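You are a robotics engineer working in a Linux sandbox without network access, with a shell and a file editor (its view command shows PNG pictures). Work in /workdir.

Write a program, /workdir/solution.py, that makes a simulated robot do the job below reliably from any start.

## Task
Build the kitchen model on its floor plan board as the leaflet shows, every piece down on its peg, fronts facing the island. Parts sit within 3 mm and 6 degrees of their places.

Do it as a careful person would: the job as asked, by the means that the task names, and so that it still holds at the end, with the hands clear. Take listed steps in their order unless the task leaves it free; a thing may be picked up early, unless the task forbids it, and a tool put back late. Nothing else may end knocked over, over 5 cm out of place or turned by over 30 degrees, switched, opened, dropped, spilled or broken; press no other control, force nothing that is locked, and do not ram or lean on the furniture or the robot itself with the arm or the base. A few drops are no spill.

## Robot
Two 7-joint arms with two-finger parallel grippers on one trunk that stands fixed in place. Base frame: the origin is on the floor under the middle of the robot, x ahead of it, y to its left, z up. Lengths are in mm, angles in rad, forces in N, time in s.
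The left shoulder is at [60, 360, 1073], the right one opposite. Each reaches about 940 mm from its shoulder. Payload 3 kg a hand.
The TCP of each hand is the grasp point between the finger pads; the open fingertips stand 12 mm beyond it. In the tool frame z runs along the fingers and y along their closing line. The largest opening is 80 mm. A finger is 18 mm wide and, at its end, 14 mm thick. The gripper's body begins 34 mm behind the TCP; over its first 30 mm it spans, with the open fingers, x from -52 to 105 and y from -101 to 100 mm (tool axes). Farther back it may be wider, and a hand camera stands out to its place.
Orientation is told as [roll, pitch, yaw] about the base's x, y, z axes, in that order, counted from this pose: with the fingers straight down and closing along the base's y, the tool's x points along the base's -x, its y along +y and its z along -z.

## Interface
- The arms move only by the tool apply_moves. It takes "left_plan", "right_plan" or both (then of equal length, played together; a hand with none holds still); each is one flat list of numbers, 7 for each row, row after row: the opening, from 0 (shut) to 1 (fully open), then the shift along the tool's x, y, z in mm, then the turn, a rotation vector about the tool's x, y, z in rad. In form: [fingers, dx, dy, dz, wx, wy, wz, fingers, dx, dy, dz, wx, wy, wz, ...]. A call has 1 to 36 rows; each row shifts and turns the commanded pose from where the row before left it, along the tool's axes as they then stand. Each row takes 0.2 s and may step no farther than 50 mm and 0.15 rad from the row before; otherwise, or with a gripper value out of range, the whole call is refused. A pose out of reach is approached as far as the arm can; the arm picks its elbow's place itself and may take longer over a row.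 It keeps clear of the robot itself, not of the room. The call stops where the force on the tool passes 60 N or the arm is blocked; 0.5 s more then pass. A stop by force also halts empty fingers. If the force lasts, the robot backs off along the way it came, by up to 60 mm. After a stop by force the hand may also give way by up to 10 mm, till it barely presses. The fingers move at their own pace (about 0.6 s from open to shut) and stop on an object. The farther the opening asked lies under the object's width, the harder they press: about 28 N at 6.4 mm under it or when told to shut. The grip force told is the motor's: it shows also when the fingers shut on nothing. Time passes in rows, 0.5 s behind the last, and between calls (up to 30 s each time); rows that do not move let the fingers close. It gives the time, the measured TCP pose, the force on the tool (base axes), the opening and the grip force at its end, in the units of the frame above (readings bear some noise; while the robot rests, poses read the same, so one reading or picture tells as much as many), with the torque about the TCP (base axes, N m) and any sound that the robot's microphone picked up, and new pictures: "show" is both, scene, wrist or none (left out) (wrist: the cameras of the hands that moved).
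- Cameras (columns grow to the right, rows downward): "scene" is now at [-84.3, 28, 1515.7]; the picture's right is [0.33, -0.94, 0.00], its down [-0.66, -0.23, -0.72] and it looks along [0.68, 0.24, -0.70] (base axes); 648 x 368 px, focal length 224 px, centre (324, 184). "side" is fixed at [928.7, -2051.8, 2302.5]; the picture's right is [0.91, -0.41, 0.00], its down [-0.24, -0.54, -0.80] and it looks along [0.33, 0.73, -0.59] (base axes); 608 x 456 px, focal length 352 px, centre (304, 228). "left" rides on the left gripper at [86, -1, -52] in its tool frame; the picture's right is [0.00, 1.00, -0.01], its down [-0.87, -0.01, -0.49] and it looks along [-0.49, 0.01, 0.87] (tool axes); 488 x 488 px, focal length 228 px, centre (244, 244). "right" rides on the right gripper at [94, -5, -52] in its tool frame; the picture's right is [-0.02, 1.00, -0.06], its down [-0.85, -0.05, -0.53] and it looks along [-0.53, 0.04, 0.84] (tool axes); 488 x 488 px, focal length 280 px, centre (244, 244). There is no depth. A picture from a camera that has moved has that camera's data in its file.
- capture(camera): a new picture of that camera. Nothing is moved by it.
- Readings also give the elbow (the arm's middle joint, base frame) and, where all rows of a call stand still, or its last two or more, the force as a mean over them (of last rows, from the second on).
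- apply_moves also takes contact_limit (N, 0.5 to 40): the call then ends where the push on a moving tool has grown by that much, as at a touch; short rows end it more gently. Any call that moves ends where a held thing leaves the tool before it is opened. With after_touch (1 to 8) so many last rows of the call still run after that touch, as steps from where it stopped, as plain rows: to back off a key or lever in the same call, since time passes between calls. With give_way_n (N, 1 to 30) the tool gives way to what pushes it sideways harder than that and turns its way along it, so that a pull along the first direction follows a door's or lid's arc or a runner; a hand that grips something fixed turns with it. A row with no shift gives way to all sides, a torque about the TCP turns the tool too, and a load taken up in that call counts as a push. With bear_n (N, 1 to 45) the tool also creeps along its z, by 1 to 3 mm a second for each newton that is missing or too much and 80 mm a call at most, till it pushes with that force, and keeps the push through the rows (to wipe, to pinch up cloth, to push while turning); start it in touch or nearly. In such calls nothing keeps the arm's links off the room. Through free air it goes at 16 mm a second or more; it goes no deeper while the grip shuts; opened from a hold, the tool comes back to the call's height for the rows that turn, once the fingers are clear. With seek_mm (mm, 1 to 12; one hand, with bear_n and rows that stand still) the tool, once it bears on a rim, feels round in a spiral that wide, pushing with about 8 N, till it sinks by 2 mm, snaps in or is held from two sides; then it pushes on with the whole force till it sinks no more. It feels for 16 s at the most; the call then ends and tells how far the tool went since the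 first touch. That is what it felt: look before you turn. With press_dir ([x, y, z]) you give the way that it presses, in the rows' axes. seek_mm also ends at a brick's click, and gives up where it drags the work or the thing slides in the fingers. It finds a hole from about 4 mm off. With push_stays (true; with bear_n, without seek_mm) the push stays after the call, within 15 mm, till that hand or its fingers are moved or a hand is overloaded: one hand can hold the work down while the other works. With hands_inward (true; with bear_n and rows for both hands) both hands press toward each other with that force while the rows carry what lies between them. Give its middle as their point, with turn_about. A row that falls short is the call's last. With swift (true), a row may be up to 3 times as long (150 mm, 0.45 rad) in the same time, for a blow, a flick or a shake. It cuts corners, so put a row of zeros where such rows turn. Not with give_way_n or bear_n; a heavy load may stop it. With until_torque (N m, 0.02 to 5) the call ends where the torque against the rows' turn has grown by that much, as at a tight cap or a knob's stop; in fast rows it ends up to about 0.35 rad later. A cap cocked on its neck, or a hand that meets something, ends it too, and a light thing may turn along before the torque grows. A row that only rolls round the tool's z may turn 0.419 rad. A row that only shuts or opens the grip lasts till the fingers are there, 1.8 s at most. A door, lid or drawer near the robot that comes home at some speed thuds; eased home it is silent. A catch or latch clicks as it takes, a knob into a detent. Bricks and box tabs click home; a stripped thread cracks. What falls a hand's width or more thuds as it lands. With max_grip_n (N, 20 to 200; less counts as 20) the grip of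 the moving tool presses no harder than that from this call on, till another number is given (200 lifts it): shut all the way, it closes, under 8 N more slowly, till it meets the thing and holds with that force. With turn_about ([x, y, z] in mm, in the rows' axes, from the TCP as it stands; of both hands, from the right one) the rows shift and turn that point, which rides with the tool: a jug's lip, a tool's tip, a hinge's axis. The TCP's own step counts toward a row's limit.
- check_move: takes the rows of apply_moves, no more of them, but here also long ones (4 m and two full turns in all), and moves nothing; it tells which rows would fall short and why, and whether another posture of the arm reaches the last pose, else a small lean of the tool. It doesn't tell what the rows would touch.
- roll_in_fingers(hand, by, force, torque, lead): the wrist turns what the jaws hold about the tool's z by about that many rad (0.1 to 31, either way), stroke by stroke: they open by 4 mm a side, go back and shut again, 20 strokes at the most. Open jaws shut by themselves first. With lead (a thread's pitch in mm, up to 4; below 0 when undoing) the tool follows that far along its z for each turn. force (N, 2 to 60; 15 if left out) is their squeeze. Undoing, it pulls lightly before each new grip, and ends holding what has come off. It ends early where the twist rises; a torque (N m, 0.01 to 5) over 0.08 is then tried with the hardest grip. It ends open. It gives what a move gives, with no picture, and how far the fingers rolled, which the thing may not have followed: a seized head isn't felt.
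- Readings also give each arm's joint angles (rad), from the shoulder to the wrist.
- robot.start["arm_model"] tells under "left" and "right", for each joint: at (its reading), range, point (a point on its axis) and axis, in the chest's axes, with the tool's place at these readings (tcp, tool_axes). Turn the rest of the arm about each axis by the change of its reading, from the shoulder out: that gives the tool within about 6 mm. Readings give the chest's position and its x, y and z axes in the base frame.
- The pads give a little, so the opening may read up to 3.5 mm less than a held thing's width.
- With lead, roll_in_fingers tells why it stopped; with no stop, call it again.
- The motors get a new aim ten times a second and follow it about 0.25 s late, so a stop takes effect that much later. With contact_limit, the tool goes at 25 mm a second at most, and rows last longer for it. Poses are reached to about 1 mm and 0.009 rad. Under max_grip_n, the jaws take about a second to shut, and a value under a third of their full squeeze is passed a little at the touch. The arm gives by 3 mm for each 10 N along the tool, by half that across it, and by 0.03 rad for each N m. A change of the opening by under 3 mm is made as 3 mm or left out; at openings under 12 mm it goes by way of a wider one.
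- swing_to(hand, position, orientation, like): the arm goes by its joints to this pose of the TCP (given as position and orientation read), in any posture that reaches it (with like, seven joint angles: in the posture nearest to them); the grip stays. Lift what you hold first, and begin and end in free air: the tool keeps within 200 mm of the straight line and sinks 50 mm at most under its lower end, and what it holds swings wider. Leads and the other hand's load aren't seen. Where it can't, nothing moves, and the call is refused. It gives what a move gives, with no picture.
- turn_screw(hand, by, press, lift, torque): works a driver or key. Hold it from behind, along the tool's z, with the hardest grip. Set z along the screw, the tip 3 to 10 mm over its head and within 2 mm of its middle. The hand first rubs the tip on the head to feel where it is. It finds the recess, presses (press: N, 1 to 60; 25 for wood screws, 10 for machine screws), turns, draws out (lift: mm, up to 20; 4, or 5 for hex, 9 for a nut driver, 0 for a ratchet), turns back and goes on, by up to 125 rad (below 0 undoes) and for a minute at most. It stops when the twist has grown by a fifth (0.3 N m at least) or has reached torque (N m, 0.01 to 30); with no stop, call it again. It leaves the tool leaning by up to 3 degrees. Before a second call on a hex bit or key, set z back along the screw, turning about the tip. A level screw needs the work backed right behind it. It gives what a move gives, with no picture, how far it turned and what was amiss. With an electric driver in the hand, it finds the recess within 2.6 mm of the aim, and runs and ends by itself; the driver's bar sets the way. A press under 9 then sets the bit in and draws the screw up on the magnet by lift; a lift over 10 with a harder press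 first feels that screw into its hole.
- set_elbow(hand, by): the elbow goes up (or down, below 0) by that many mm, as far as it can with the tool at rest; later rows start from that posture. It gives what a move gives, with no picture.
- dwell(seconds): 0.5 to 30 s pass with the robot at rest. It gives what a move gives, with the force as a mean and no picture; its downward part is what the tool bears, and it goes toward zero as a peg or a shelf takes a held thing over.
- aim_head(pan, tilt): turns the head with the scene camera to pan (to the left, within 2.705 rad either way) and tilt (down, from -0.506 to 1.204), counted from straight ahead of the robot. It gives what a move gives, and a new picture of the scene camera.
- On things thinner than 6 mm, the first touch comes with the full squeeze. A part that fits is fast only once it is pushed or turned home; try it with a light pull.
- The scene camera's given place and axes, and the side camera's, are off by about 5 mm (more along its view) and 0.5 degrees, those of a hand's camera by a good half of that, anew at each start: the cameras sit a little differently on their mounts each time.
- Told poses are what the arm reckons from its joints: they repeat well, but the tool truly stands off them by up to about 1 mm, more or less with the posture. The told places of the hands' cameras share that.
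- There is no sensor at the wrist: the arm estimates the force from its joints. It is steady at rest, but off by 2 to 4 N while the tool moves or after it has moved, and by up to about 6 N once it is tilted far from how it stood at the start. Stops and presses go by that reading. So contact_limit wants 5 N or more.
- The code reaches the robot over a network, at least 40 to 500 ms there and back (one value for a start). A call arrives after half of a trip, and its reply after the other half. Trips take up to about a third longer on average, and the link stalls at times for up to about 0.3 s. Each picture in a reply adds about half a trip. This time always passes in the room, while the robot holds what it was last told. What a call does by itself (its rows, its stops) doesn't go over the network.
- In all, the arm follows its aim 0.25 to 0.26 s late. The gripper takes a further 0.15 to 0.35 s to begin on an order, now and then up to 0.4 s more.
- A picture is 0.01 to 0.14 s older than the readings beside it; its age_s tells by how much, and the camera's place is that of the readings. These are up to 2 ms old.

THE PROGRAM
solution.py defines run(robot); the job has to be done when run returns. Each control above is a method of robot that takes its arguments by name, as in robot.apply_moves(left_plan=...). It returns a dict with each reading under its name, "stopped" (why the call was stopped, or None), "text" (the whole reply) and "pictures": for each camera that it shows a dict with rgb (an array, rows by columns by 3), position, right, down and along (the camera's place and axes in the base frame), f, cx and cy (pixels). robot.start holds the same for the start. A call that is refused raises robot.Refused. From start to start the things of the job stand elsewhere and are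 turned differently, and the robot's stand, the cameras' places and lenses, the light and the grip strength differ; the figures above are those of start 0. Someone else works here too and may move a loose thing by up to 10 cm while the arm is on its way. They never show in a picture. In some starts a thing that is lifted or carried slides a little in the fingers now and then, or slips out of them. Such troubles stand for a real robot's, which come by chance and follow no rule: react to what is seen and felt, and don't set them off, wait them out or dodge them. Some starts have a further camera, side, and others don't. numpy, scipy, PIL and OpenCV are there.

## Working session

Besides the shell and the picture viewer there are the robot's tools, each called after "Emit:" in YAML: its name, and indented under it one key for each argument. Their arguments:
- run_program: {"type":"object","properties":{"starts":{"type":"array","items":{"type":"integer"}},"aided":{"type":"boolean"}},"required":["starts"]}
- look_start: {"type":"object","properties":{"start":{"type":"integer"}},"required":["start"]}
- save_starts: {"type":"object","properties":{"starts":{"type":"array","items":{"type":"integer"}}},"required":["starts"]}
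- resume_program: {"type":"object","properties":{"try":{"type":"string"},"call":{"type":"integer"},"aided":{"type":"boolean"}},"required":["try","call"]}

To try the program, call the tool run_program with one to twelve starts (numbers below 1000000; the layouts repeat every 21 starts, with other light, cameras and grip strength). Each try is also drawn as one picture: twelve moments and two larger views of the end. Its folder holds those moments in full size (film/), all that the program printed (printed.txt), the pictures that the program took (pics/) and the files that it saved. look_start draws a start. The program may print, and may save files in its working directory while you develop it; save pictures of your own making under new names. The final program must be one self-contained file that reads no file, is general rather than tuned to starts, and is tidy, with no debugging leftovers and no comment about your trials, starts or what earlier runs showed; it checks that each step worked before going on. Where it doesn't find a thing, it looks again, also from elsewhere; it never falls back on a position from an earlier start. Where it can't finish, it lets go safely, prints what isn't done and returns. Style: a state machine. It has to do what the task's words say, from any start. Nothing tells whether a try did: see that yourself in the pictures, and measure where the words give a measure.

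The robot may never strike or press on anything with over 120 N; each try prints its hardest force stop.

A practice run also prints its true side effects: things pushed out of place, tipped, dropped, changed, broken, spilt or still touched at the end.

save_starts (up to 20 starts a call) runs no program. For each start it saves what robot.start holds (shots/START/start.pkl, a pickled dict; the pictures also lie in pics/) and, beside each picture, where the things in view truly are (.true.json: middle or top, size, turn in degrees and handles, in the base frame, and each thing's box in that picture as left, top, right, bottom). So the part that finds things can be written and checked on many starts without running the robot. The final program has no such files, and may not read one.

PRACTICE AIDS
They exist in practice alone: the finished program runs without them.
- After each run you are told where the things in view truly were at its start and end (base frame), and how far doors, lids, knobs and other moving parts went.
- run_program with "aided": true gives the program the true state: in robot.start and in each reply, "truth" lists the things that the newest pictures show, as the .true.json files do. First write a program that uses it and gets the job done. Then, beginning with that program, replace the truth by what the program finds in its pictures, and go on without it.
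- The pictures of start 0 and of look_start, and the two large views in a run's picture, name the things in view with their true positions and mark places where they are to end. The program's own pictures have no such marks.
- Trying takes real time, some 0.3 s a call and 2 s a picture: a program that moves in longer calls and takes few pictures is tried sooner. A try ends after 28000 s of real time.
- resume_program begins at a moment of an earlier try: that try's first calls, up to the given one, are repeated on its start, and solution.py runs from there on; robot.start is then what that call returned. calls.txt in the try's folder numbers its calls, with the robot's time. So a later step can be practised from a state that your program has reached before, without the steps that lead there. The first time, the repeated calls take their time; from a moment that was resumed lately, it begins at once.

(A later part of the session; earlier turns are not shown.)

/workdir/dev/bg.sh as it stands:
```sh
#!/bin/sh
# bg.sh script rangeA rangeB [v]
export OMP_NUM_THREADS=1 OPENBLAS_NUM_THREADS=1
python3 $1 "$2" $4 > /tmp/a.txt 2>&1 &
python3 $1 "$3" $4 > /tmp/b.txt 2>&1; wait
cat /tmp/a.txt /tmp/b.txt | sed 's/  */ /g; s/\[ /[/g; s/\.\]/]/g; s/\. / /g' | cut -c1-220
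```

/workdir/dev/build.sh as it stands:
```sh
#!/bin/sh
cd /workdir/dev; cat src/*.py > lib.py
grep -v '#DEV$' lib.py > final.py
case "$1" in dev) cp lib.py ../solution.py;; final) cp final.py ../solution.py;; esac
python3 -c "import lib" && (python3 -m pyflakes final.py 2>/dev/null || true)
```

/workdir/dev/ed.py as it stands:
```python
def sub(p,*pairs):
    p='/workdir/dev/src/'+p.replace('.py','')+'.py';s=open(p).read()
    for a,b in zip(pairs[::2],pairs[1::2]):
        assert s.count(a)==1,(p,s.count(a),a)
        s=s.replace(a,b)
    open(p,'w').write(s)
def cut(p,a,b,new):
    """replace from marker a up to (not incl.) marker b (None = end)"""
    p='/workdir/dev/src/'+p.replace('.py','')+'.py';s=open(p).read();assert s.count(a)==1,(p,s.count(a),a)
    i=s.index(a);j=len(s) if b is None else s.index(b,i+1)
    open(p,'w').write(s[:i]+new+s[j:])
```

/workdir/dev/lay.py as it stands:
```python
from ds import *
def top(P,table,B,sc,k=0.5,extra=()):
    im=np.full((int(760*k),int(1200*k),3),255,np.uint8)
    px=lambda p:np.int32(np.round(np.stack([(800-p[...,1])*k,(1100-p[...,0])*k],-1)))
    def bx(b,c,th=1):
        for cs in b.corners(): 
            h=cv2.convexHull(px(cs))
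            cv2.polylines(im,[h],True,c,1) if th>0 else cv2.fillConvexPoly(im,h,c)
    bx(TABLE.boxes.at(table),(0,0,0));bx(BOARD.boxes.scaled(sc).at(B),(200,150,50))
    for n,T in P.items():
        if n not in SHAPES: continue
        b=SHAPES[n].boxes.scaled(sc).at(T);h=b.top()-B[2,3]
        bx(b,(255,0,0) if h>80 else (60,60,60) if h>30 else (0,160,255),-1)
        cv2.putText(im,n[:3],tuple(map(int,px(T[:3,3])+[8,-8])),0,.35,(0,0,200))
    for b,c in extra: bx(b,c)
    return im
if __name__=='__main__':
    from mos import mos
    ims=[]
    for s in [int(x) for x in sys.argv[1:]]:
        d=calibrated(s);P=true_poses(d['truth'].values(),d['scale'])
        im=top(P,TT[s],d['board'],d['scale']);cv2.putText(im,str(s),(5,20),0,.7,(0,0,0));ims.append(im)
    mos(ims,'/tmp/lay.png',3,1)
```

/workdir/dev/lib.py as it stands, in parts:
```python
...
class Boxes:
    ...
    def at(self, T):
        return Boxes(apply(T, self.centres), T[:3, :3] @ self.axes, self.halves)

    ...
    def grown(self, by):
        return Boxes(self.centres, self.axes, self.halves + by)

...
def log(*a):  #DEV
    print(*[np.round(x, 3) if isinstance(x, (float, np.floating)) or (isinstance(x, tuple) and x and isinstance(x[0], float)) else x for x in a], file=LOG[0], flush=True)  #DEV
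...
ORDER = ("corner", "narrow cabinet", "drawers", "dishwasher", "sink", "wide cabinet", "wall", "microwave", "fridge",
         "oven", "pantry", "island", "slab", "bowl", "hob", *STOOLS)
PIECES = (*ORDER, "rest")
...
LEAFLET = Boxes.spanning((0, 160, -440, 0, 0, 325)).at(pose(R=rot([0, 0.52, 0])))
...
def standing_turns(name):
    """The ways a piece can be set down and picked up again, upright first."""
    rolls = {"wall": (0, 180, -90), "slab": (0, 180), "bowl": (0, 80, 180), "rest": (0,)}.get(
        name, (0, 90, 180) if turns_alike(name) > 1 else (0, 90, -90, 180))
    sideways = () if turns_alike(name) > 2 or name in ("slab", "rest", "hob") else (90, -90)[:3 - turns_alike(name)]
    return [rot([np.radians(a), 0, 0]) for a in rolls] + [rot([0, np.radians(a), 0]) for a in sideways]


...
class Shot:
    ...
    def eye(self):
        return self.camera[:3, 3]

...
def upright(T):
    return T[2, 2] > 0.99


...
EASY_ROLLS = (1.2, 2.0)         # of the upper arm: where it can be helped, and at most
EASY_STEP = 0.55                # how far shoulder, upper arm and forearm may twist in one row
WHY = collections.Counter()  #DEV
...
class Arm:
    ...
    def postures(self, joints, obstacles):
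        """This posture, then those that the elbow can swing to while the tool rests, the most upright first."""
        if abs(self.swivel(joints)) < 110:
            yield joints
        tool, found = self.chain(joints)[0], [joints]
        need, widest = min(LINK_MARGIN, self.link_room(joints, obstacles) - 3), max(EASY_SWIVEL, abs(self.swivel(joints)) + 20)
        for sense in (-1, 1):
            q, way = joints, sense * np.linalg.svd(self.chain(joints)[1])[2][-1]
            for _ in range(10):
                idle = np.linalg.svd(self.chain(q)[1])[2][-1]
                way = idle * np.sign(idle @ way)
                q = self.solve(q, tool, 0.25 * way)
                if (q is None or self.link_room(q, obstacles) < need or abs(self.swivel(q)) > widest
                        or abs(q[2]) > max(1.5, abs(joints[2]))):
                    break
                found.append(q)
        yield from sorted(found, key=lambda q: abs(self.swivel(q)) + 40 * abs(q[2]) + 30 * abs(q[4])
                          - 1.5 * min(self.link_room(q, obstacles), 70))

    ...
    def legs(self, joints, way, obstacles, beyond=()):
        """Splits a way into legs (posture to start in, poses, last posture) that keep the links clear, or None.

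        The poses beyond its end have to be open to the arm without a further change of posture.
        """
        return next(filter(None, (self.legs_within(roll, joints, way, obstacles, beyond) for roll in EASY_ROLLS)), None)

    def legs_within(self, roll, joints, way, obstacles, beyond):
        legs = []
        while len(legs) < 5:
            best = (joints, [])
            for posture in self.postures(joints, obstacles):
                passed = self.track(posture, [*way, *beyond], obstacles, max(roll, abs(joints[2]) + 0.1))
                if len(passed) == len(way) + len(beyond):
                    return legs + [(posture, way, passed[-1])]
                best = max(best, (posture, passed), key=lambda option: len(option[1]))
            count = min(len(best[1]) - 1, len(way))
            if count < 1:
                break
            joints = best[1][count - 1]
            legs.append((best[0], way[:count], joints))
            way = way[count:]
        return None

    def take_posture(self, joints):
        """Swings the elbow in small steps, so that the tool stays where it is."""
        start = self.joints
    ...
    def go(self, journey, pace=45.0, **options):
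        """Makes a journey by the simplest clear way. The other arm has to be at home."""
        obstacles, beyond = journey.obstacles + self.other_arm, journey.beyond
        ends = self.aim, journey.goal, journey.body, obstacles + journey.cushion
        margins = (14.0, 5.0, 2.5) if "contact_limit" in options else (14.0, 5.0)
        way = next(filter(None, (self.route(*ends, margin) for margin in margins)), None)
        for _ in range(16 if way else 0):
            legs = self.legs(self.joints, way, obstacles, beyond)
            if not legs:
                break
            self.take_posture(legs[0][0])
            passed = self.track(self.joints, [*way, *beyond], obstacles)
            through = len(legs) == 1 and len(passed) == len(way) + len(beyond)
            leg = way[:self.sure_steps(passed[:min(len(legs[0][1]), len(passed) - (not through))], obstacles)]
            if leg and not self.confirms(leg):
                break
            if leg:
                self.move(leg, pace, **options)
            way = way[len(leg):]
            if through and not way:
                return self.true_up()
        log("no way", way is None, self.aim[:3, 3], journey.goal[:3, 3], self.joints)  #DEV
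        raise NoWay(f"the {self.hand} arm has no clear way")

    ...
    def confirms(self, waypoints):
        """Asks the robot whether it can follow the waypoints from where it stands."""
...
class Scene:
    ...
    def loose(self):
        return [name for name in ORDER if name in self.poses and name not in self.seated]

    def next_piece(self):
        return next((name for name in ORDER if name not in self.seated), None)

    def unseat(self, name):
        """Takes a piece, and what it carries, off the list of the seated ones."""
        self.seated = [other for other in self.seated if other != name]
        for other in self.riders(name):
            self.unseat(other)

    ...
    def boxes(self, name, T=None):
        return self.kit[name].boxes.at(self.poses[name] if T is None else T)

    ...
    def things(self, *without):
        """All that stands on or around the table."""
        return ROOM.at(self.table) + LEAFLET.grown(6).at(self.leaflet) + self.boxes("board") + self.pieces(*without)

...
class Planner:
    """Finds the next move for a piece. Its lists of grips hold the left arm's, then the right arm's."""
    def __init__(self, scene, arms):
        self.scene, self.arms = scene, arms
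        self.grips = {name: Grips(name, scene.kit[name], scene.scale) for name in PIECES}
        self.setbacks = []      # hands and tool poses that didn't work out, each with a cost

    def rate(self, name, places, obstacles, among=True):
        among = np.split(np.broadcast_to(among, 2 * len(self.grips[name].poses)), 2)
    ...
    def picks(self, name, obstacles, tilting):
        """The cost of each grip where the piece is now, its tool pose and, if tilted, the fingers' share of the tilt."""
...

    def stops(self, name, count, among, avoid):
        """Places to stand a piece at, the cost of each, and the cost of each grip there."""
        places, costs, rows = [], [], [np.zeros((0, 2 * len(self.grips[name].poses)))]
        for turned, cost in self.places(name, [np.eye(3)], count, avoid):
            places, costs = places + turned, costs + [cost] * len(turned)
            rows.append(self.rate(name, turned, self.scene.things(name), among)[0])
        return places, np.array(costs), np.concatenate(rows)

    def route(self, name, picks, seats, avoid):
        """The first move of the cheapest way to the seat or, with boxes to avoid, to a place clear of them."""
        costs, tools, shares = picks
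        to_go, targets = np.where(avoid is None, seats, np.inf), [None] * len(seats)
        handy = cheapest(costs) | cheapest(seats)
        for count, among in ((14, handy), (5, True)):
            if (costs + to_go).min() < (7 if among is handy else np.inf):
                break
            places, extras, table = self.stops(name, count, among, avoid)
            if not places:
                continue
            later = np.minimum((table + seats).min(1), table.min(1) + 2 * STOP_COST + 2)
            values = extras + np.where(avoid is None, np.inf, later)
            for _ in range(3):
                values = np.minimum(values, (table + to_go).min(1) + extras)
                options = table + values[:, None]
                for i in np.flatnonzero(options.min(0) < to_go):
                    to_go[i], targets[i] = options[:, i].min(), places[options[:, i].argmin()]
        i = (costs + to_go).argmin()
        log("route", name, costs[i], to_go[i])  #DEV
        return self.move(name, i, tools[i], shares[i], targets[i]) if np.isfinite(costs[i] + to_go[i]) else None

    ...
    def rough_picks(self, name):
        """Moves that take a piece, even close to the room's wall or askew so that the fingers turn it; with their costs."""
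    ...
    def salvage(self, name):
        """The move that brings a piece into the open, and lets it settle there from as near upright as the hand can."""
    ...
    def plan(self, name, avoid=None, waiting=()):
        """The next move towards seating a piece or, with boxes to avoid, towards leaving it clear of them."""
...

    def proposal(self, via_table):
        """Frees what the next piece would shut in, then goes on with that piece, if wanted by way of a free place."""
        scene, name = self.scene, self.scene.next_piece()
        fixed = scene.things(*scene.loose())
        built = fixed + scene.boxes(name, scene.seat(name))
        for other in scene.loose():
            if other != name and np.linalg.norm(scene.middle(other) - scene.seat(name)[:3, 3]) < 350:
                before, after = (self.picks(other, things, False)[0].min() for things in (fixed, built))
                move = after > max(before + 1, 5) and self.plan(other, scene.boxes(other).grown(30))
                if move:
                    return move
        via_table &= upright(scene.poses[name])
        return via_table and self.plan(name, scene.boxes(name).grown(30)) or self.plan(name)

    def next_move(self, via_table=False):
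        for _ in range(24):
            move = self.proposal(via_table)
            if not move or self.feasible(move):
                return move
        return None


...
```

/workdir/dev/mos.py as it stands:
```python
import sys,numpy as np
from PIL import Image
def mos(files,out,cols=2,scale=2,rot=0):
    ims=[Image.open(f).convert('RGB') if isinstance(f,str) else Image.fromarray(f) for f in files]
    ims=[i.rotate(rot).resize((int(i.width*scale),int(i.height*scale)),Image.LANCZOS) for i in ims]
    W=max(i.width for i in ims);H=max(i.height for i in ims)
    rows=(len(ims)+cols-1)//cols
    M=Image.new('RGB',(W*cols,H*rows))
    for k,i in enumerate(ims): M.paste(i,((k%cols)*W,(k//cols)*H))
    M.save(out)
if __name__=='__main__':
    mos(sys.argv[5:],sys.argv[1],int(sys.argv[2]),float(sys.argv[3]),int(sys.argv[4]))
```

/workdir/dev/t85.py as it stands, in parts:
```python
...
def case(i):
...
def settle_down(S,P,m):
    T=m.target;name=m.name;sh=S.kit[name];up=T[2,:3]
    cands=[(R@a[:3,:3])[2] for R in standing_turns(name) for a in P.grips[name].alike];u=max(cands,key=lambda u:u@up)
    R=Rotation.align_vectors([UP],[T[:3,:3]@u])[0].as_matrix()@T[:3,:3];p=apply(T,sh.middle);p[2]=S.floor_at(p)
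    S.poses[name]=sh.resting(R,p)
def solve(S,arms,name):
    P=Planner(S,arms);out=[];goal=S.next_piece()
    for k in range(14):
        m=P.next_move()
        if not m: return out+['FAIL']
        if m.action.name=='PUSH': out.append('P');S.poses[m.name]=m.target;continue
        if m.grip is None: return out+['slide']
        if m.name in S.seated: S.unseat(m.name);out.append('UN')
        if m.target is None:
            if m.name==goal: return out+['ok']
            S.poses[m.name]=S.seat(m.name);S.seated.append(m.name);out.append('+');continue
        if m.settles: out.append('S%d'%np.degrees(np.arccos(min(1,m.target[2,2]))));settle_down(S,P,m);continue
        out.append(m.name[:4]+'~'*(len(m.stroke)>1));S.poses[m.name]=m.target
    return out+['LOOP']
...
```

```bash
cd /workdir/dev; python3 - <<'E'
import glob,re,numpy as np,sys
np.set_printoptions(precision=2,suppress=True,linewidth=200)
seen=set()
for f in sorted(glob.glob('/workdir/runs/0[23]*_start*/log.txt')):
    for l in open(f):
        if l.startswith('swing'):
            a,b=[np.array(x.split(),float) for x in re.findall(r'\[(.*?)\]',l)[:2]]
            if min(abs(a[1]),abs(b[1]))<.075 and tuple(b[:3].round(1)) not in seen: seen.add(tuple(b[:3].round(1)));print(f.split('/')[-2],a[:3],b[:3],'BAD'*int(abs(a-b).max()>.2))
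E
```

```text
020_start43 [-0.34 -0.04  0.26] [-0.33 -0.04  0.25] 
020_start43 [ 0.12 -0.   -0.26] [ 0.38 -0.   -0.53] BAD
020_start43 [0.27 0.07 0.01] [ 0.28  0.07 -0.  ] 
020_start46 [0.87 0.   0.04] [0.69 0.01 0.22] 
020_start46 [-0.44 -0.03  0.84] [-0.26 -0.02  0.67] 
020_start46 [ 0.45 -0.04  0.01] [ 0.58 -0.04 -0.13] 
020_start48 [ 0.95  0.16 -0.48] [ 1.14  0.06 -0.68] BAD
020_start48 [ 0.62  0.04 -0.17] [ 0.75  0.05 -0.3 ] 
020_start49 [ 0.08 -0.07 -0.1 ] [-0.1  -0.07  0.08] 
020_start50 [ 0.49  0.   -0.06] [ 0.84  0.   -0.41] BAD
022_start52 [0.06 0.07 0.24] [-0.08  0.07  0.38] 
022_start57 [0.03 0.2  0.72] [-0.16  0.03  0.9 ] 
022_start57 [0.43 0.02 0.31] [0.27 0.02 0.47] 
024_start72 [-0.82 -0.08  0.96] [-0.89 -0.05  1.03] 
024_start72 [-0.47 -0.07  0.61] [-0.71 -0.04  0.85] BAD
024_start72 [-0.12 -0.05  0.26] [-0.45 -0.03  0.58] BAD
024_start72 [ 0.23 -0.04 -0.09] [-0.1  -0.03  0.24] BAD
024_start72 [ 0.58 -0.03 -0.44] [ 0.3  -0.03 -0.16] BAD
024_start72 [ 0.65 -0.11 -0.51] [ 0.52 -0.07 -0.38] 
024_start75 [ 0.82  0.05 -0.  ] [0.53 0.05 0.28] BAD
024_start75 [ 1.17  0.05 -0.36] [ 0.86  0.04 -0.04] BAD
024_start75 [ 1.17 -0.07 -0.48] [ 1.06 -0.07 -0.37] 
024_start75 [ 1.37 -0.07 -0.76] [ 1.5  -0.05 -0.89] 
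024_start75 [ 0.96 -0.05 -0.35] [ 0.93 -0.04 -0.32] 
024_start75 [ 0.56 -0.04  0.06] [ 0.61 -0.03  0.  ] 
024_start75 [ 0.36 -0.    0.28] [ 0.1  -0.    0.55] BAD
024_start76 [ 0.89  0.06 -0.07] [ 0.87  0.07 -0.06] 
024_start76 [ 1.25 -0.13 -0.66] [ 1.4  -0.06 -0.78] BAD
024_start76 [ 0.93 -0.09 -0.33] [ 1.   -0.04 -0.39] 
024_start76 [ 0.61 -0.04  0.  ] [ 0.71 -0.04 -0.1 ] 
024_start78 [-0.03 -0.   -0.23] [-0.21 -0.01 -0.06] 
025_start88 [ 0.77 -0.02  0.03] [ 0.42 -0.03  0.39] BAD
032_start118 [ 1.02 -0.05 -0.75] [ 1.13 -0.04 -0.87] 
032_start118 [ 0.66 -0.04 -0.4 ] [ 0.88 -0.04 -0.62] BAD
032_start118 [ 0.31 -0.02 -0.05] [ 0.51 -0.03 -0.24] 
032_start118 [ 0.6  -0.07 -0.09] [ 0.63 -0.07 -0.12] 
032_start13 [ 0.15 -0.02  0.01] [ 0.51 -0.02 -0.34] BAD
032_start13 [0.48 0.07 0.29] [0.5  0.07 0.27] 
032_start13 [0.21 0.08 0.55] [0.31 0.07 0.45] 
032_start51 [ 0.53 -0.03 -0.2 ] [ 0.79 -0.03 -0.46] BAD
032_start51 [0.15 0.02 0.28] [ 0.5   0.02 -0.07] BAD
032_start9 [ 0.64 -0.07 -0.02] [ 0.81 -0.07 -0.2 ] 
032_start9 [-0.21 -0.05  0.16] [ 0.06 -0.05 -0.1 ] BAD
032_start9 [-0.47 -0.05  0.42] [-0.45 -0.05  0.4 ] 
032_start9 [0.27 0.03 0.25] [0.44 0.03 0.07] 
035_start13 [ 0.63  0.   -0.38] [ 0.36  0.01 -0.11] BAD
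035_start13 [ 0.31 -0.07  0.11] [ 0.45 -0.07 -0.04] 
035_start13 [-0.05 -0.07  0.46] [-0.01 -0.07  0.42] 
035_start13 [ 0.73 -0.18 -0.52] [ 0.67 -0.04 -0.5 ] 
035_start13 [ 1.08 -0.32 -0.82] [ 1.11 -0.07 -0.94] BAD
035_start13 [ 0.29  0.01 -0.06] [ 0.59  0.02 -0.35] BAD
035_start13 [-0.58 -0.26  1.21] [-0.43 -0.02  1.07] BAD
035_start13 [ 0.13 -0.09  0.5 ] [-0.02 -0.01  0.66] 
035_start13 [ 1.01 -0.02 -0.62] [ 1.43 -0.02 -1.03] BAD
035_start13 [ 0.6  -0.01 -0.21] [ 1.14 -0.02 -0.75] BAD
035_start13 [ 0.61  0.06 -0.36] [ 0.6   0.05 -0.34] 
035_start13 [ 0.9   0.07 -0.65] [ 0.83  0.06 -0.57] 
035_start13 [ 1.2   0.09 -0.94] [ 1.04  0.07 -0.78] 
035_start9 [ 0.1  -0.03  0.45] [ 0.46 -0.02  0.1 ] BAD
035_start9 [-0.25 -0.04  0.8 ] [-0.02 -0.02  0.58] BAD
035_start9 [-0.6  -0.05  1.15] [-0.54 -0.05  1.09] 
035_start9 [ 0.54  0.07 -0.4 ] [ 0.58  0.07 -0.45] 
035_start9 [ 1.26 -0.19 -0.8 ] [ 1.39 -0.04 -0.94] 
035_start9 [ 0.89 -0.11 -0.44] [ 1.08 -0.03 -0.64] 
035_start9 [ 0.52 -0.02 -0.07] [ 0.68 -0.02 -0.24] 
035_start9 [0.57 0.23 0.65] [0.42 0.07 0.74] 
035_start9 [0.83 0.06 0.34] [0.84 0.06 0.32] 
035_start9 [ 1.44 -0.07 -1.19] [ 1.38 -0.06 -1.13] 
035_start9 [ 0.84  0.08 -0.03] [ 0.95  0.06 -0.14] 
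035_start9 [0.49 0.09 0.33] [0.66 0.06 0.16] 
035_start9 [0.14 0.1  0.68] [0.18 0.07 0.64] 
035_start9 [ 0.88  0.15 -0.29] [ 1.05  0.07 -0.4 ] 
035_start9 [0.63 0.06 0.06] [ 0.74  0.07 -0.06] 
037_start120 [-0.08 -0.   -0.18] [-0.26 -0.01 -0.01] 
037_start120 [ 0.15 -0.07  0.22] [ 0.16 -0.06  0.2 ] 
037_start122 [ 0.1   0.01 -0.11] [-0.07  0.01  0.07] 
037_start127 [-0.2  -0.07  0.  ] [-0.19 -0.07  0.  ] 
038_start130 [ 0.32 -0.    0.07] [ 0.67 -0.01 -0.28] BAD
038_start135 [-0.14  0.01  0.09] [-0.49  0.01  0.44] BAD
038_start135 [-0.17 -0.07  0.46] [-0.18 -0.07  0.48] 
038_start135 [ 1.53 -0.   -0.62] [ 1.88 -0.   -0.98] BAD
038_start136 [ 0.93 -0.09 -0.53] [ 0.89 -0.07 -0.5 ] 
038_start136 [ 0.63 -0.08 -0.24] [ 0.74 -0.07 -0.35] 
038_start136 [ 0.34 -0.07  0.05] [ 0.5  -0.07 -0.11] 
```

```bash
cd /workdir/dev; python3 - <<'E'
from ed import *
sub('40_arm','''EASY_STEP = 0.55 ''','''LEAST_PITCH = 0.04              # of the upper arm off the vertical, for the elbow to be swung
EASY_STEP = 0.55 ''',
'''                found.append(q)
''','''                found += [q] * bool(abs(q[1]) > LEAST_PITCH)
''',
'''                if len(passed) == len(way) + len(beyond):
                    return legs + [(posture, way, passed[-1])]
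                best = max(best, (posture, passed), key=lambda option: len(option[1]))
            count = min(len(best[1]) - 1, len(way))
            if count < 1:
                break
            joints = best[1][count - 1]
            legs.append((best[0], way[:count], joints))
            way = way[count:]
''','''                if len(passed) == len(way) + len(beyond):
                    return legs + [(posture, way, passed[-1])]
                passed = passed[:-1][:len(way)]
                while passed and abs(passed[-1][1]) < 2 * LEAST_PITCH:
                    passed.pop()
                best = max(best, (posture, passed), key=lambda option: len(option[1]))
            count = len(best[1])
            if not count:
                break
            joints = best[1][-1]
            legs.append((best[0], way[:count], joints))
            way = way[count:]
''',
'''            self.take_posture(legs[0][0])
            passed''','''            before = self.joints
            self.take_posture(legs[0][0])
            passed''',
'''            if leg and not self.confirms(leg):
                break
''','''            if not (self.confirms(leg) if leg else through or max(abs(self.joints - before)) > 0.05):
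                break
''')
E
cat /tmp/a.txt /tmp/b.txt | sed 's/  */ /g; s/\[ /[/g; s/\.\]/]/g; s/\. / /g' | cut -c1-220
```

```text
11 L 3 narrow cabinet 1 [653 316 783] tbl [-160 212] brd [-177 -95] up [0 0 -1] wall 272 leaf 60 near 17 pantry ['draw', 'pant', 'draw', 'wall', 'draw', 'draw', 'draw', 'draw', 'draw', 'draw', 'draw', 'draw', 'draw', 'dr
35 L 3 sink 4 [630 -89 751] tbl [-158 -169] brd [185 -50] up [0 1 0] wall 651 leaf 60 near 54 slab ['frid', 'slab', 'slab', 'slab', 'slab', 'slab', 'slab', 'slab', 'slab', 'slab', 'slab', 'slab', 'slab', 'slab', 'LOOP'] 
115 L 14 pantry 10 [1000 198 746] tbl [148 95] brd [-57 231] up [0 -1 0] wall 370 leaf 60 near 31 rest ['FAIL'] 3
189 L 8 wall 6 [750 410 748] tbl [-96 202] brd [56 217] up [0 -1 0] wall 242 leaf 60 near 31 microwave ['oven', 'micr', 'frid', 'micr', 'micr', 'micr', 'micr', 'micr', 'micr', 'micr', 'micr', 'micr', 'micr', 'micr', 'LOO
217 L 16 hob 14 [710 -157 754] tbl [-31 -300] brd [302 48] up [0 0 -1] wall 784 leaf 60 near 60 bowl ['left', 'S95', 'S95', 'S95', 'S95', 'S95', 'S95', 'S95', 'S95', 'S95', 'S95', 'S95', 'S95', 'S95', 'LOOP'] 60
233 L 2 pantry 1 [643 285 762] tbl [-42 66] brd [-58 16] up [-1 0 0] wall 427 leaf 60 near 17 corner ['FAIL'] 4
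235 L 15 microwave 7 [733 370 753] tbl [252 159] brd [-187 253] up [0 -1 0] wall 291 leaf 60 near 60 bowl ['FAIL'] 4
310 L 3 microwave 7 [1004 370 735] tbl [186 291] brd [-290 226] up [0 0 1] wall 197 leaf 60 near 60 bowl ['FAIL'] 5
359 L 10 wall 6 [439 447 753] tbl [-198 392] brd [-433 -127] up [0 -1 0] wall 55 leaf 60 near 60 bowl ['FAIL'] 3
397 L 20 wall 6 [764 526 796] tbl [163 422] brd [-475 156] up [1 0 0] wall 61 leaf 60 near 60 bowl ['FAIL'] 6
419 L 17 right stool 16 [498 63 777] tbl [-126 27] brd [-47 -27] up [0 0 -1] wall 470 leaf 60 near 7 slab ['FAIL'] 5
427 L 21 microwave 7 [597 411 752] tbl [-208 164] brd [-234 -53] up [0 -1 0] wall 291 leaf 60 near 10 left stool ['left', 'left', 'left', 'left', 'left', 'left', 'left', 'left', 'left', 'left', 'left', 'left', 'left', 'l
457 L 6 sink 4 [518 133 760] tbl [-61 26] brd [-53 19] up [0 -1 0] wall 452 leaf 60 near 6 drawers ['S75', 'wide', 'slab', 'slab', 'slab', 'slab', 'slab', 'slab', 'slab', 'slab', 'slab', 'slab', 'slab', 'slab', 'LOOP'] 5
481 L 13 bowl 13 [507 24 768] tbl [-113 -71] brd [7 97] up [0 1 0] wall 567 leaf 60 near 3 fridge ['FAIL'] 2
```

```bash
cat /tmp/a.txt /tmp/b.txt | sed 's/  */ /g; s/\[ /[/g; s/\.\]/]/g; s/\. / /g' | cut -c1-200
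```

```text
11 L 3 narrow cabinet 1 [653 316 783] tbl [-160 212] brd [-177 -95] up [0 0 -1] wall 272 leaf 60 near 17 pantry ['draw', 'pant', 'draw', 'wall', 'draw', 'draw', 'draw', 'draw', 'draw', 'draw', 'draw',
35 L 3 sink 4 [630 -89 751] tbl [-158 -169] brd [185 -50] up [0 1 0] wall 651 leaf 60 near 54 slab ['frid', 'slab', 'slab', 'slab', 'slab', 'slab', 'slab', 'slab', 'slab', 'slab', 'slab', 'slab', 'sla
115 L 14 pantry 10 [1000 198 746] tbl [148 95] brd [-57 231] up [0 -1 0] wall 370 leaf 60 near 31 rest ['FAIL'] 3
189 L 8 wall 6 [750 410 748] tbl [-96 202] brd [56 217] up [0 -1 0] wall 242 leaf 60 near 31 microwave ['oven', 'micr', 'frid', 'micr', 'micr', 'micr', 'micr', 'micr', 'micr', 'micr', 'micr', 'micr', 
217 L 16 hob 14 [710 -157 754] tbl [-31 -300] brd [302 48] up [0 0 -1] wall 784 leaf 60 near 60 bowl ['left', 'S95', 'S95', 'S95', 'S95', 'S95', 'S95', 'S95', 'S95', 'S95', 'S95', 'S95', 'S95', 'S95',
233 L 2 pantry 1 [643 285 762] tbl [-42 66] brd [-58 16] up [-1 0 0] wall 427 leaf 60 near 17 corner ['FAIL'] 4
235 L 15 microwave 7 [733 370 753] tbl [252 159] brd [-187 253] up [0 -1 0] wall 291 leaf 60 near 60 bowl ['FAIL'] 4
277 L 3 microwave 7 [912 248 751] tbl [131 211] brd [-209 182] up [-1 0 0] wall 240 leaf 60 near 34 oven ['FAIL'] 4
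285 L 16 corner 0 [673 388 761] tbl [-66 267] brd [-308 26] up [-1 0 0] wall 217 leaf 60 near 60 bowl ['sink', 'draw', 'sink', 'wall', 'wall', 'wall', 'wall', 'wall', 'wall', 'wall', 'wall', 'wall', '
295 L 4 narrow cabinet 1 [305 605 752] tbl [-197 475] brd [-531 -97] up [0 -1 0] wall 8 leaf 60 near 60 bowl ['FAIL'] 6
299 {'Mok': 149, 'Dok': 135, 'DLOOP': 5, 'Dslide': 5, 'Mslide': 1, 'DFAIL': 5} 1371
310 L 3 microwave 7 [1004 370 735] tbl [186 291] brd [-290 226] up [0 0 1] wall 197 leaf 60 near 60 bowl ['FAIL'] 5
359 L 10 wall 6 [439 447 753] tbl [-198 392] brd [-433 -127] up [0 -1 0] wall 55 leaf 60 near 60 bowl ['FAIL'] 3
397 L 20 wall 6 [764 526 796] tbl [163 422] brd [-475 156] up [1 0 0] wall 61 leaf 60 near 60 bowl ['FAIL'] 6
419 L 17 right stool 16 [498 63 777] tbl [-126 27] brd [-47 -27] up [0 0 -1] wall 470 leaf 60 near 7 slab ['FAIL'] 5
427 L 21 microwave 7 [597 411 752] tbl [-208 164] brd [-234 -53] up [0 -1 0] wall 291 leaf 60 near 10 left stool ['left', 'left', 'left', 'left', 'left', 'left', 'left', 'left', 'left', 'left', 'left'
457 L 6 sink 4 [518 133 760] tbl [-61 26] brd [-53 19] up [0 -1 0] wall 452 leaf 60 near 6 drawers ['S75', 'wide', 'slab', 'slab', 'slab', 'slab', 'slab', 'slab', 'slab', 'slab', 'slab', 'slab', 'slab
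481 L 13 bowl 13 [507 24 768] tbl [-113 -71] brd [7 97] up [0 1 0] wall 567 leaf 60 near 3 fridge ['FAIL'] 2
555 L 9 dishwasher 3 [521 -215 794] tbl [-61 -264] brd [245 -13] up [0 0 -1] wall 753 leaf 60 near 9 slab ['wide', 'slab', 'sink', 'sink', 'wide', 'wide', 'wide', 'wide', 'wide', 'wide', 'wide', 'wide
561 L 5 pantry 10 [875 162 760] tbl [53 -88] brd [118 96] up [0 1 0] wall 539 leaf 12 near 2 oven ['FAIL'] 4
574 L 5 microwave 7 [1000 374 732] tbl [183 180] brd [-138 224] up [0 0 1] wall 311 leaf 60 near 60 bowl ['FAIL'] 5
585 L 3 dishwasher 3 [776 269 769] tbl [-40 151] brd [-132 27] up [1 0 0] wall 330 leaf 60 near 13 corner ['micr', 'S75', 'pant', 'wall', 'wall', 'wall', 'wall', 'wall', 'wall', 'wall', 'wall', 'wall'
```

```bash
cd /workdir/dev; sh build.sh; cat > t87.py <<'E'
from t85 import *
import lay
from mos import mos
ims=[]
for i in eval(sys.argv[1]):
    s,S,arms,name,q=case(i);print('=====',i,name)
    ims.append(lay.top(S.poses,S.table,S.board,S.scale,extra=[(S.boxes(name).grown(4),(0,200,0)),(LEAFLET.at(S.leaflet),(150,150,150))]));cv2.putText(ims[-1],str(i),(5,20),0,.7,(0,0,0))
    if len(sys.argv)>2:
        P=Planner(S,arms)
        for k in range(int(sys.argv[2])):
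            m=P.next_move()
            if not m or m.target is None: break
            if m.name in S.seated: S.unseat(m.name)
            if m.settles: settle_down(S,P,m)
            else: S.poses[m.name]=m.target
mos(ims,'/tmp/lay.png',3,1)
E
python3 t87.py "[11,35,189,285,427,457,555,585,217]" 5 | sed 's/  */ /g' | cut -c1-170; tail -3 /tmp/b.txt | cut -c1-200
```

```text
===== 11 narrow cabinet
route narrow cabinet inf inf
route drawers 0.14 6.921
move drawers left tool [753. 339. 762.55] [ 0. 0. -1.] 27.182 44.182 grip [ 0. 0. 27.55] to [662.49 188.99 747.55] False 0.0
route narrow cabinet inf inf
route pantry 0.131 7.63
move pantry left tool [595. 333. 831.41] [-0. -0. -1.] 31.364 48.364 grip [ 0. 0. 96.41] to [ 530.3 -193.09 735. ] False 0.0
route narrow cabinet inf inf
route drawers 0.035 6.597
move drawers left tool [662.49 188.99 775.09] [ 0. -0. -1.] 31.364 48.364 grip [ 0. 0. 27.55] to [749.8 363.35 735. ] False 0.0
route narrow cabinet inf inf
route wall 0.526 6.277
move wall left tool [661. 444. 830.5] [ 0. 0. -1.] 31.364 48.364 grip [ 0. -7.32 95.5 ] to [657.98 469.38 735. ] False 0.0
route narrow cabinet inf inf
route drawers 0.143 6.798
move drawers left tool [749.8 363.35 762.55] [-0. -0. -1.] 31.364 48.364 grip [ 0. 0. 27.55] to [662.49 188.99 747.55] False 0.0
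===== 35 sink
route sink inf inf
route fridge 0.006 6.384
move fridge left tool [706.22 16.17 843.96] [ 0. -0. -1.] 31.364 48.364 grip [ 0. 0. 96.41] to [762.19 388.18 735. ] False 0.0
route sink inf inf
route slab 0.321 10.647
move slab right tool [ 758. -109. 749.05] [-0. 0. -1.] 59.592 76.592 grip [ 0. 0. 14.05] to [ 653.04 -184.69 735. ] False 0.0
route sink inf inf
route slab 0.155 10.588
move slab right tool [ 653.04 -184.69 749.05] [ 0. 0. -1.] 59.592 76.592 grip [ 0. 0. 14.05] to [ 748.03 -116.14 735. ] False 0.0
route sink inf inf
route slab 0.238 10.622
move slab right tool [ 748.03 -116.14 749.05] [-0. 0. -1.] 59.592 76.592 grip [ 0. 0. 14.05] to [ 653.04 -184.69 735. ] False 0.0
route sink inf inf
route slab 0.155 10.588
move slab right tool [ 653.04 -184.69 749.05] [ 0. 0. -1.] 59.592 76.592 grip [ 0. 0. 14.05] to [ 748.03 -116.14 735. ] False 0.0
===== 189 wall
route oven 0.002 5.847
move oven left tool [571. 410. 833.17] [ 0. -0. -1.] 35.541 52.541 grip [ 0. 0. 93.17] to [733.64 582.24 740. ] False 0.0
route wall inf inf
route microwave 0.124 5.631
move microwave left tool [614. 339. 833.17] [ 0. 0. -1.] 30.463 47.463 grip [ 0. 0. 93.17] to [579.8 360.74 740. ] False 0.0
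route wall inf inf
route fridge 0.049 6.234
move fridge left tool [562. 518. 833.17] [ 0. -0. -1.] 52.803 69.803 grip [ 0. 0. 93.17] to [777.76 216.3 752.19] False 0.0
route wall inf inf
route microwave 0.008 6.138
move microwave left tool [579.8 360.74 833.17] [ 0. -0. -1.] 30.463 47.463 grip [ 0. 0. 93.17] to [615.71 513.17 740. ] False 0.0
route wall inf inf
route microwave 0.0 5.863
move microwave left tool [615.71 513.17 833.17] [ 0. -0. -1.] 30.463 47.463 grip [ 0. 0. 93.17] to [579.8 360.74 740. ] False 0.0
===== 285 corner
route corner inf inf
route sink 2.082 5.4
move sink left tool [623.42 531.31 770.77] [ 0.17 0.2 -0.97] 27.899 44.899 grip [ 0.91 0. 24.77] to [703.36 307.81 746. ] False 0.0
route corner inf inf
route drawers 1.464 8.822
move drawers left tool [566.68 423.5 783.81] [-0.4 -0.29 -0.87] 24.179 41.179 grip [ 0. 0.84 37.81] to [593.57 165.32 757.16] False 0.0
route corner inf inf
route sink 0.004 4.945
move sink left tool [703.36 307.81 770.89] [-0. 0. -1.] 27.899 44.899 grip [ 0. 0. 24.89] to [808.99 248.93 746. ] False 0.0
route corner inf inf
route wall 1.484 6.122
move wall left tool [506. 353. 841.94] [-0. -0. -1.] 27.899 44.899 grip [ 0. -6.51 95.94] to [742.5 501.73 746. ] False 0.0
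route corner inf inf
route wall 0.0 5.464
move wall left tool [739.25 496.09 831.34] [-0. 0. -1.] 27.899 44.899 grip [ 0. -6.51 85.34] to [744.89 499.35 746. ] False 0.0
===== 427 microwave
route microwave inf inf
route left stool 0.091 5.741
move left stool left tool [636.84 380.25 773.54] [ 0. 0. -1.] 19.433 36.433 grip [-0. 0. 36.54] to [693.58 496.67 737. ] False 0.0
route microwave 0.979 inf
route microwave 0.979 inf
route left stool 0.0 5.482
move left stool left tool [693.58 496.67 773.54] [ 0. -0. -1.] 19.433 36.433 grip [-0. 0. 36.54] to [681.83 344.15 737. ] False 0.0
route microwave 0.979 inf
route left stool 0.0 5.424
move left stool left tool [681.83 344.15 773.54] [ 0. -0. -1.] 19.433 36.433 grip [-0. 0. 36.54] to [689.51 405.52 737. ] False 0.0
route microwave 0.979 inf
route left stool 0.001 5.664
move left stool left tool [689.51 405.52 773.54] [ 0. -0. -1.] 19.433 36.433 grip [-0. 0. 36.54] to [693.58 496.67 737. ] False 0.0
route microwave 0.979 inf
route microwave 0.979 inf
route left stool 0.0 5.482
move left stool left tool [693.58 496.67 773.54] [ 0. -0. -1.] 19.433 36.433 grip [-0. 0. 36.54] to [681.83 344.15 737. ] False 0.0
===== 457 sink
route sink 3.67 inf
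route sink 3.67 inf
move sink right tool [541.94 139.48 771.11] [ 0. 0. -1.] 46.739 53.739 salvage 20.859 [ 478.72 -184.51 746.39 -73.18 -19.61 25.55] 75.0
route sink 2.925 11.235
move sink right tool [ 466.04 -162.56 757.9 ] [ 0.25 -0.43 -0.87] 46.739 63.739 grip [ 0. -10.96 26.18] to [459.7 -13.5 743.75] False 0.0
 rehearsal fails legs 1
infeasible [ 465.18 -22.99 769.93 -61.82 -107.07 -35.69]
route sink 4.925 11.709
move sink right tool [ 466.04 -162.56 757.9 ] [ 0.25 -0.43 -0.87] 46.739 63.739 grip [ 0. -10.96 26.18] to [534.6 -17.38 743.75] False 0.0
 rehearsal fails legs 1
infeasible [ 540.08 -26.88 769.93 -61.82 -107.07 -35.69]
route sink 0.05 inf
route wide cabinet 0.0 5.791
move wide cabinet left tool [ 352. -114. 758.93] [-0. -0. -1.] 57.362 74.362 grip [ 0. 0. 27.93] to [464.45 -9.21 743.75] False 0.0
route sink 0.05 inf
route slab 0.257 11.18
move slab left tool [ 573. -121. 745.06] [ 0. -0. -1.] 60.549 76.549 grip [ 0. 0. 14.06] to [ 374.03 -119.3 731. ] False 0.0
route sink 0.05 inf
route slab 0.189 10.182
move slab left tool [ 374.03 -119.3 745.06] [ 0. -0. -1.] 60.549 77.549 grip [ 0. 0. 14.06] to [ 553.77 -128.6 731. ] False 0.0
route sink 0.962 inf
route slab 0.255 11.142
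move slab left tool [ 553.77 -128.6 745.06] [ 0. -0. -1.] 60.549 77.549 grip [ 0. 0. 14.06] to [ 374.03 -119.3 731. ] False 0.0
===== 555 dishwasher
route dishwasher inf inf
route wide cabinet 0.287 5.691
move wide cabinet right tool [ 571. -257. 772.36] [ 0. -0. -1.] 58.357 75.357 grip [ 0. 0. 28.36] to [ 574.79 -284.73 744. ] False 0.0
route dishwasher inf inf
route slab 1.83 11.106
move slab left tool [ 447.09 -247.97 760. ] [ 0.26 -0.01 -0.97] 61.599 78.599 grip [-0.91 0. 16. ] to [714.19 161.45 744. ] False 0.0
route dishwasher inf inf
route sink 0.058 5.334
move sink right tool [ 500. -153. 772.36] [ 0. -0. -1.] 47.55 64.55 grip [ 0. 0. 28.36] to [ 433.24 -234.5 744. ] False 0.0
route dishwasher inf inf
route sink 0.067 5.432
move sink left tool [ 433.24 -234.5 777.21] [-0. 0. -1.] 32.42 49.42 grip [ 0. 0. 33.21] to [456.61 -53.52 756.97] False 0.0
route dishwasher inf inf
route wide cabinet 0.049 5.414
move wide cabinet right tool [ 574.79 -284.73 772.36] [ 0. -0. -1.] 58.357 75.357 grip [ 0. 0. 28.36] to [ 420.48 -170.32 744. ] False 0.0
===== 585 dishwasher
route dishwasher inf inf
route microwave 1.557 7.874
move microwave left tool [926.41 336.74 830.94] [ 0.45 -0.21 -0.87] 31.364 48.364 grip [ 1.75 0. 95.94] to [586.45 -59.9 735. ] False 0.0
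route dishwasher inf inf
route dishwasher inf inf
move dishwasher left tool [774. 261.72 779.22] [-0. -0. -1.] 31.364 38.364 salvage 21.032 [ 712.73 308.87 749.64 -93.91 -25.16 -122.39] 75.0
route dishwasher inf inf
route pantry 0.131 6.746
move pantry left tool [595. 333. 831.41] [-0. -0. -1.] 31.364 48.364 grip [ 0. 0. 96.41] to [620.74 26.16 747.55] False 0.0
route dishwasher inf inf
route wall 0.526 7.557
move wall left tool [661. 444. 830.5] [ 0. 0. -1.] 31.364 48.364 grip [ 0. -7.32 95.5 ] to [852.51 455.85 735. ] False 0.0
route dishwasher inf inf
route wall 0.81 5.768
move wall left tool [848.85 449.51 830.5 ] [-0. 0. -1.] 31.364 48.364 grip [ 0. -7.32 95.5 ] to [664.58 453.38 735. ] False 0.0
===== 217 hob
route hob inf inf
route left stool 0.001 5.077
move left stool left tool [ 618.67 -114.54 781.32] [ 0. -0. -1.] 18.6 35.6 grip [ 0. 0. 35.32] to [560.87 -80.35 746. ] False 0.0
route hob inf inf
route hob inf inf
move hob right tool [ 710.2 -173.57 760.92] [-0. 0.26 -0.97] 22.319 29.319 salvage 27.113 [ 548.4 -231.16 769.61 24.81 -92.6 22.74] 95.0
route hob inf inf
route hob inf inf
move hob left tool [ 558.78 -225.16 760.92] [-0.22 -0.13 -0.97] 22.319 29.319 salvage 27.538 [ 541.02 -220.33 769.61 -24.81 92.6 22.74] 95.0
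route hob inf inf
route hob inf inf
move hob left tool [ 558.62 -210.16 760.92] [-0.22 -0.13 -0.97] 22.319 29.319 salvage 27.204 [ 541.02 -220.33 769.61 -24.81 92.6 22.74] 95.0
route hob inf inf
route hob inf inf
move hob left tool [ 558.62 -210.16 760.92] [-0.22 -0.13 -0.97] 22.319 29.319 salvage 27.204 [ 541.02 -220.33 769.61 -24.81 92.6 22.74] 95.0
574 L 5 microwave 7 [1000.  374.  732.] tbl [183. 180.] brd [-138.  224.] up [0. 0. 1.] wall 311 leaf 60 near 60 bowl ['FAIL'] 5
585 L 3 dishwasher 3 [776. 269. 769.] tbl [-40. 151.] brd [-132.   27.] up [1. 0. 0.] wall 330 leaf 60 near 13 corner ['micr', 'S75', 'pant', 'wall', 'wall', 'wall', 'wall', 'wall', 'wall', 'wall', 'w
599 {'Mok': 142, 'Dok': 136, 'MFAIL': 2, 'Dslide': 5, 'DFAIL': 5, 'Mslide': 6, 'DLOOP': 4} 1907
```

```bash
cd /workdir/dev; python3 - <<'E'
from ed import *
sub('65_plan','''    def stops(self, name, count, among, avoid):
        """Places to stand a piece at, the cost of each, and the cost of each grip there."""
        places, costs, rows = [], [], [np.zeros((0, 2 * len(self.grips[name].poses)))]
        for turned, cost in self.places(name, [np.eye(3)], count, avoid):
''','''    def stops(self, name, count, among, avoid, lying_too=False):
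        """Places to set a piece down at, the cost of each, and the cost of each grip there."""
        places, costs, rows = [], [], [np.zeros((0, 2 * len(self.grips[name].poses)))]
        for turned, cost in self.places(name, standing_turns(name)[:None if lying_too else 1], count, avoid):
''',
'''        for count, among in ((14, handy), (5, True)):
            if (costs + to_go).min() < (7 if among is handy else np.inf):
                break
            places, extras, table = self.stops(name, count, among, avoid)
''','''        for count, among in ((14, handy), (5, True)):
            if (costs + to_go).min() < (7 if among is handy else np.inf):
                break
            places, extras, table = self.stops(name, count, among, avoid, among is True and not upright(self.scene.poses[name]))
''',
'''        self.setbacks = []      # hands and tool poses that didn't work out, each with a cost
''','''        self.setbacks = []      # hands and tool poses that didn't work out, each with a cost
        self.shut_in = None     # the piece for whose sake seated ones are being taken off
''',
'''    def proposal(self, via_table):
        """Frees what the next piece would shut in, then goes on with that piece, if wanted by way of a free place."""
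        scene, name = self.scene, self.scene.next_piece()
''','''    def dig_out(self, name):
        """The move that takes a shut-in piece into the open or, till that can be done, the last seated piece off its peg."""
        scene = self.scene
        around = scene.boxes("board")[:1].grown(40) + scene.boxes(name).grown(110)
        move = self.shut_in and (self.plan(name, around) or self.salvage(name))
        self.shut_in = name if move or np.isfinite(self.picks(name, scene.things(*ORDER), True)[0]).any() else None
        return move or self.shut_in and scene.seated and self.plan(max(scene.seated, key=ORDER.index), around, (name,))

    def proposal(self, via_table):
        """Frees what the next piece would shut in, then goes on with that piece, if wanted by way of a free place."""
        scene, name = self.scene, self.scene.next_piece()
        if self.shut_in in scene.loose():
            return self.dig_out(self.shut_in)
''',
'''self.plan(name, scene.boxes(name).grown(30)) or self.plan(name)
''','''self.plan(name, scene.boxes(name).grown(30)) or self.plan(name) or self.dig_out(name)
''')
E
sed -i "s/        if m.name in S.seated: S.unseat(m.name);out.append('UN')/        if m.name==P.shut_in: P.shut_in=None\n        if m.name in S.seated: S.unseat(m.name);out.append('UN')/; s/for k in range(14)/for k in range(30)/" t85.py
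sh build.sh; sh bg.sh t85.py "[11,35,115,189,217,233,235,277,285,295,310]" "[359,397,419,427,457,481,555,561,574,585]" v | sed "s/'//g; s/tbl.*up/up/; s/wall [0-9]* leaf.*near [0-9]*//"
```

```text
11 L 3 narrow cabinet 1 [653 316 783] up [0 0 -1]  pantry [draw, pant, draw, narr, narr, narr, ok] 41
35 L 3 sink 4 [630 -89 751] up [0 1 0]  slab [sink, sink, ok] 14
115 L 14 pantry 10 [1000 198 746] up [0 -1 0]  rest [UN, oven, UN, frid, UN, micr, UN, wall, frid, UN, wide, UN, sink, oven, UN, dish, U
189 L 8 wall 6 [750 410 748] up [0 -1 0]  microwave [oven, wall, wall, ok] 6
217 L 16 hob 14 [710 -157 754] up [0 0 -1]  bowl [left, S95, S95, S95, S95, S95, S95, S95, S95, S95, S95, S95, S95, S95, S95, S95, S95
233 L 2 pantry 1 [643 285 762] up [-1 0 0]  corner [pant, narr, ok] 6
235 L 15 microwave 7 [733 370 753] up [0 -1 0]  bowl [FAIL] 5
277 L 3 microwave 7 [912 248 751] up [-1 0 0]  oven [FAIL] 5
285 L 16 corner 0 [673 388 761] up [-1 0 0]  bowl [corn, ok] 7
295 L 4 narrow cabinet 1 [305 605 752] up [0 -1 0]  bowl [FAIL] 7
310 L 3 microwave 7 [1004 370 735] up [0 0 1]  bowl [FAIL] 7
310 {Dok: 6, DLOOP: 1, DFAIL: 3, MFAIL: 1} 312
359 L 10 wall 6 [439 447 753] up [0 -1 0]  bowl [FAIL] 3
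397 L 20 wall 6 [764 526 796] up [1 0 0]  bowl [wall~, ok] 7
419 L 17 right stool 16 [498 63 777] up [0 0 -1]  slab [UN, left, UN, hob, UN, bowl, UN, slab, righ, +, +, +, +, S90, S10, ok] 36
427 L 21 microwave 7 [597 411 752] up [0 -1 0]  left stool [micr, micr, ok] 8
457 L 6 sink 4 [518 133 760] up [0 -1 0]  drawers [sink, sink, ok] 16
481 L 13 bowl 13 [507 24 768] up [0 1 0]  fridge [UN, slab, UN, isla, UN, pant, UN, oven, UN, frid, UN, micr, S0, +, +, +, +, +, +, 
555 L 9 dishwasher 3 [521 -215 794] up [0 0 -1]  slab [dish, dish, ok] 25
561 L 5 pantry 10 [875 162 760] up [0 1 0]  oven [FAIL] 5
574 L 5 microwave 7 [1000 374 732] up [0 0 1]  bowl [FAIL] 7
585 L 3 dishwasher 3 [776 269 769] up [1 0 0]  corner [dish, dish, dish, ok] 23
585 {DFAIL: 2, Dok: 7, MFAIL: 1} 146
```

```bash
cd /workdir/dev; python3 t87.py "[115,235,277,310,574,561,295,359,481]" 1 | sed 's/  */ /g' | cut -c1-170; cat > t88.py <<'E'
from t85 import *
for i in eval(sys.argv[1]):
    s,S,arms,name,q=case(i);P=Planner(S,arms)
    print(i,name,[np.isfinite(P.picks(name,o,t)[0]).sum() for o in (S.things(*ORDER),S.things(*PIECES),S.boxes('board')) for t in (False,True)],len(list(P.rough_picks(name))))
E
python3 t88.py "[115,235,277,310,574,561,295,359,481]"
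```

```text
===== 115 pantry
route oven 2.298 7.625
move oven left tool [804.04 73.77 838.07] [-0. 0. -1.] 31.142 48.142 grip [ 0. 0. 95.61] to [766.2 400.63 730. ] False 0.0
===== 235 microwave
===== 277 microwave
===== 310 microwave
===== 574 microwave
===== 561 pantry
===== 295 narrow cabinet
===== 359 wall
===== 481 bowl
route slab 4.303 12.574
move slab right tool [540.34 116.86 814.61] [ 0. 0. -1.] 33.298 50.298 grip [ 0. 13.79 22.99] to [ 588.47 -147.78 745. ] False 0.0
115 pantry [np.int64(0), np.int64(1), np.int64(0), np.int64(1), np.int64(0), np.int64(1)] 0
235 microwave [np.int64(0), np.int64(0), np.int64(0), np.int64(0), np.int64(128), np.int64(128)] 0
277 microwave [np.int64(0), np.int64(0), np.int64(0), np.int64(0), np.int64(0), np.int64(0)] 0
310 microwave [np.int64(0), np.int64(0), np.int64(0), np.int64(0), np.int64(0), np.int64(0)] 0
574 microwave [np.int64(0), np.int64(0), np.int64(0), np.int64(0), np.int64(0), np.int64(0)] 0
561 pantry [np.int64(0), np.int64(0), np.int64(0), np.int64(0), np.int64(0), np.int64(5)] 0
295 narrow cabinet [np.int64(0), np.int64(0), np.int64(0), np.int64(0), np.int64(64), np.int64(73)] 0
359 wall [np.int64(0), np.int64(0), np.int64(0), np.int64(0), np.int64(31), np.int64(31)] 0
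481 bowl [np.int64(32), np.int64(47), np.int64(32), np.int64(47), np.int64(32), np.int64(47)] 0
```

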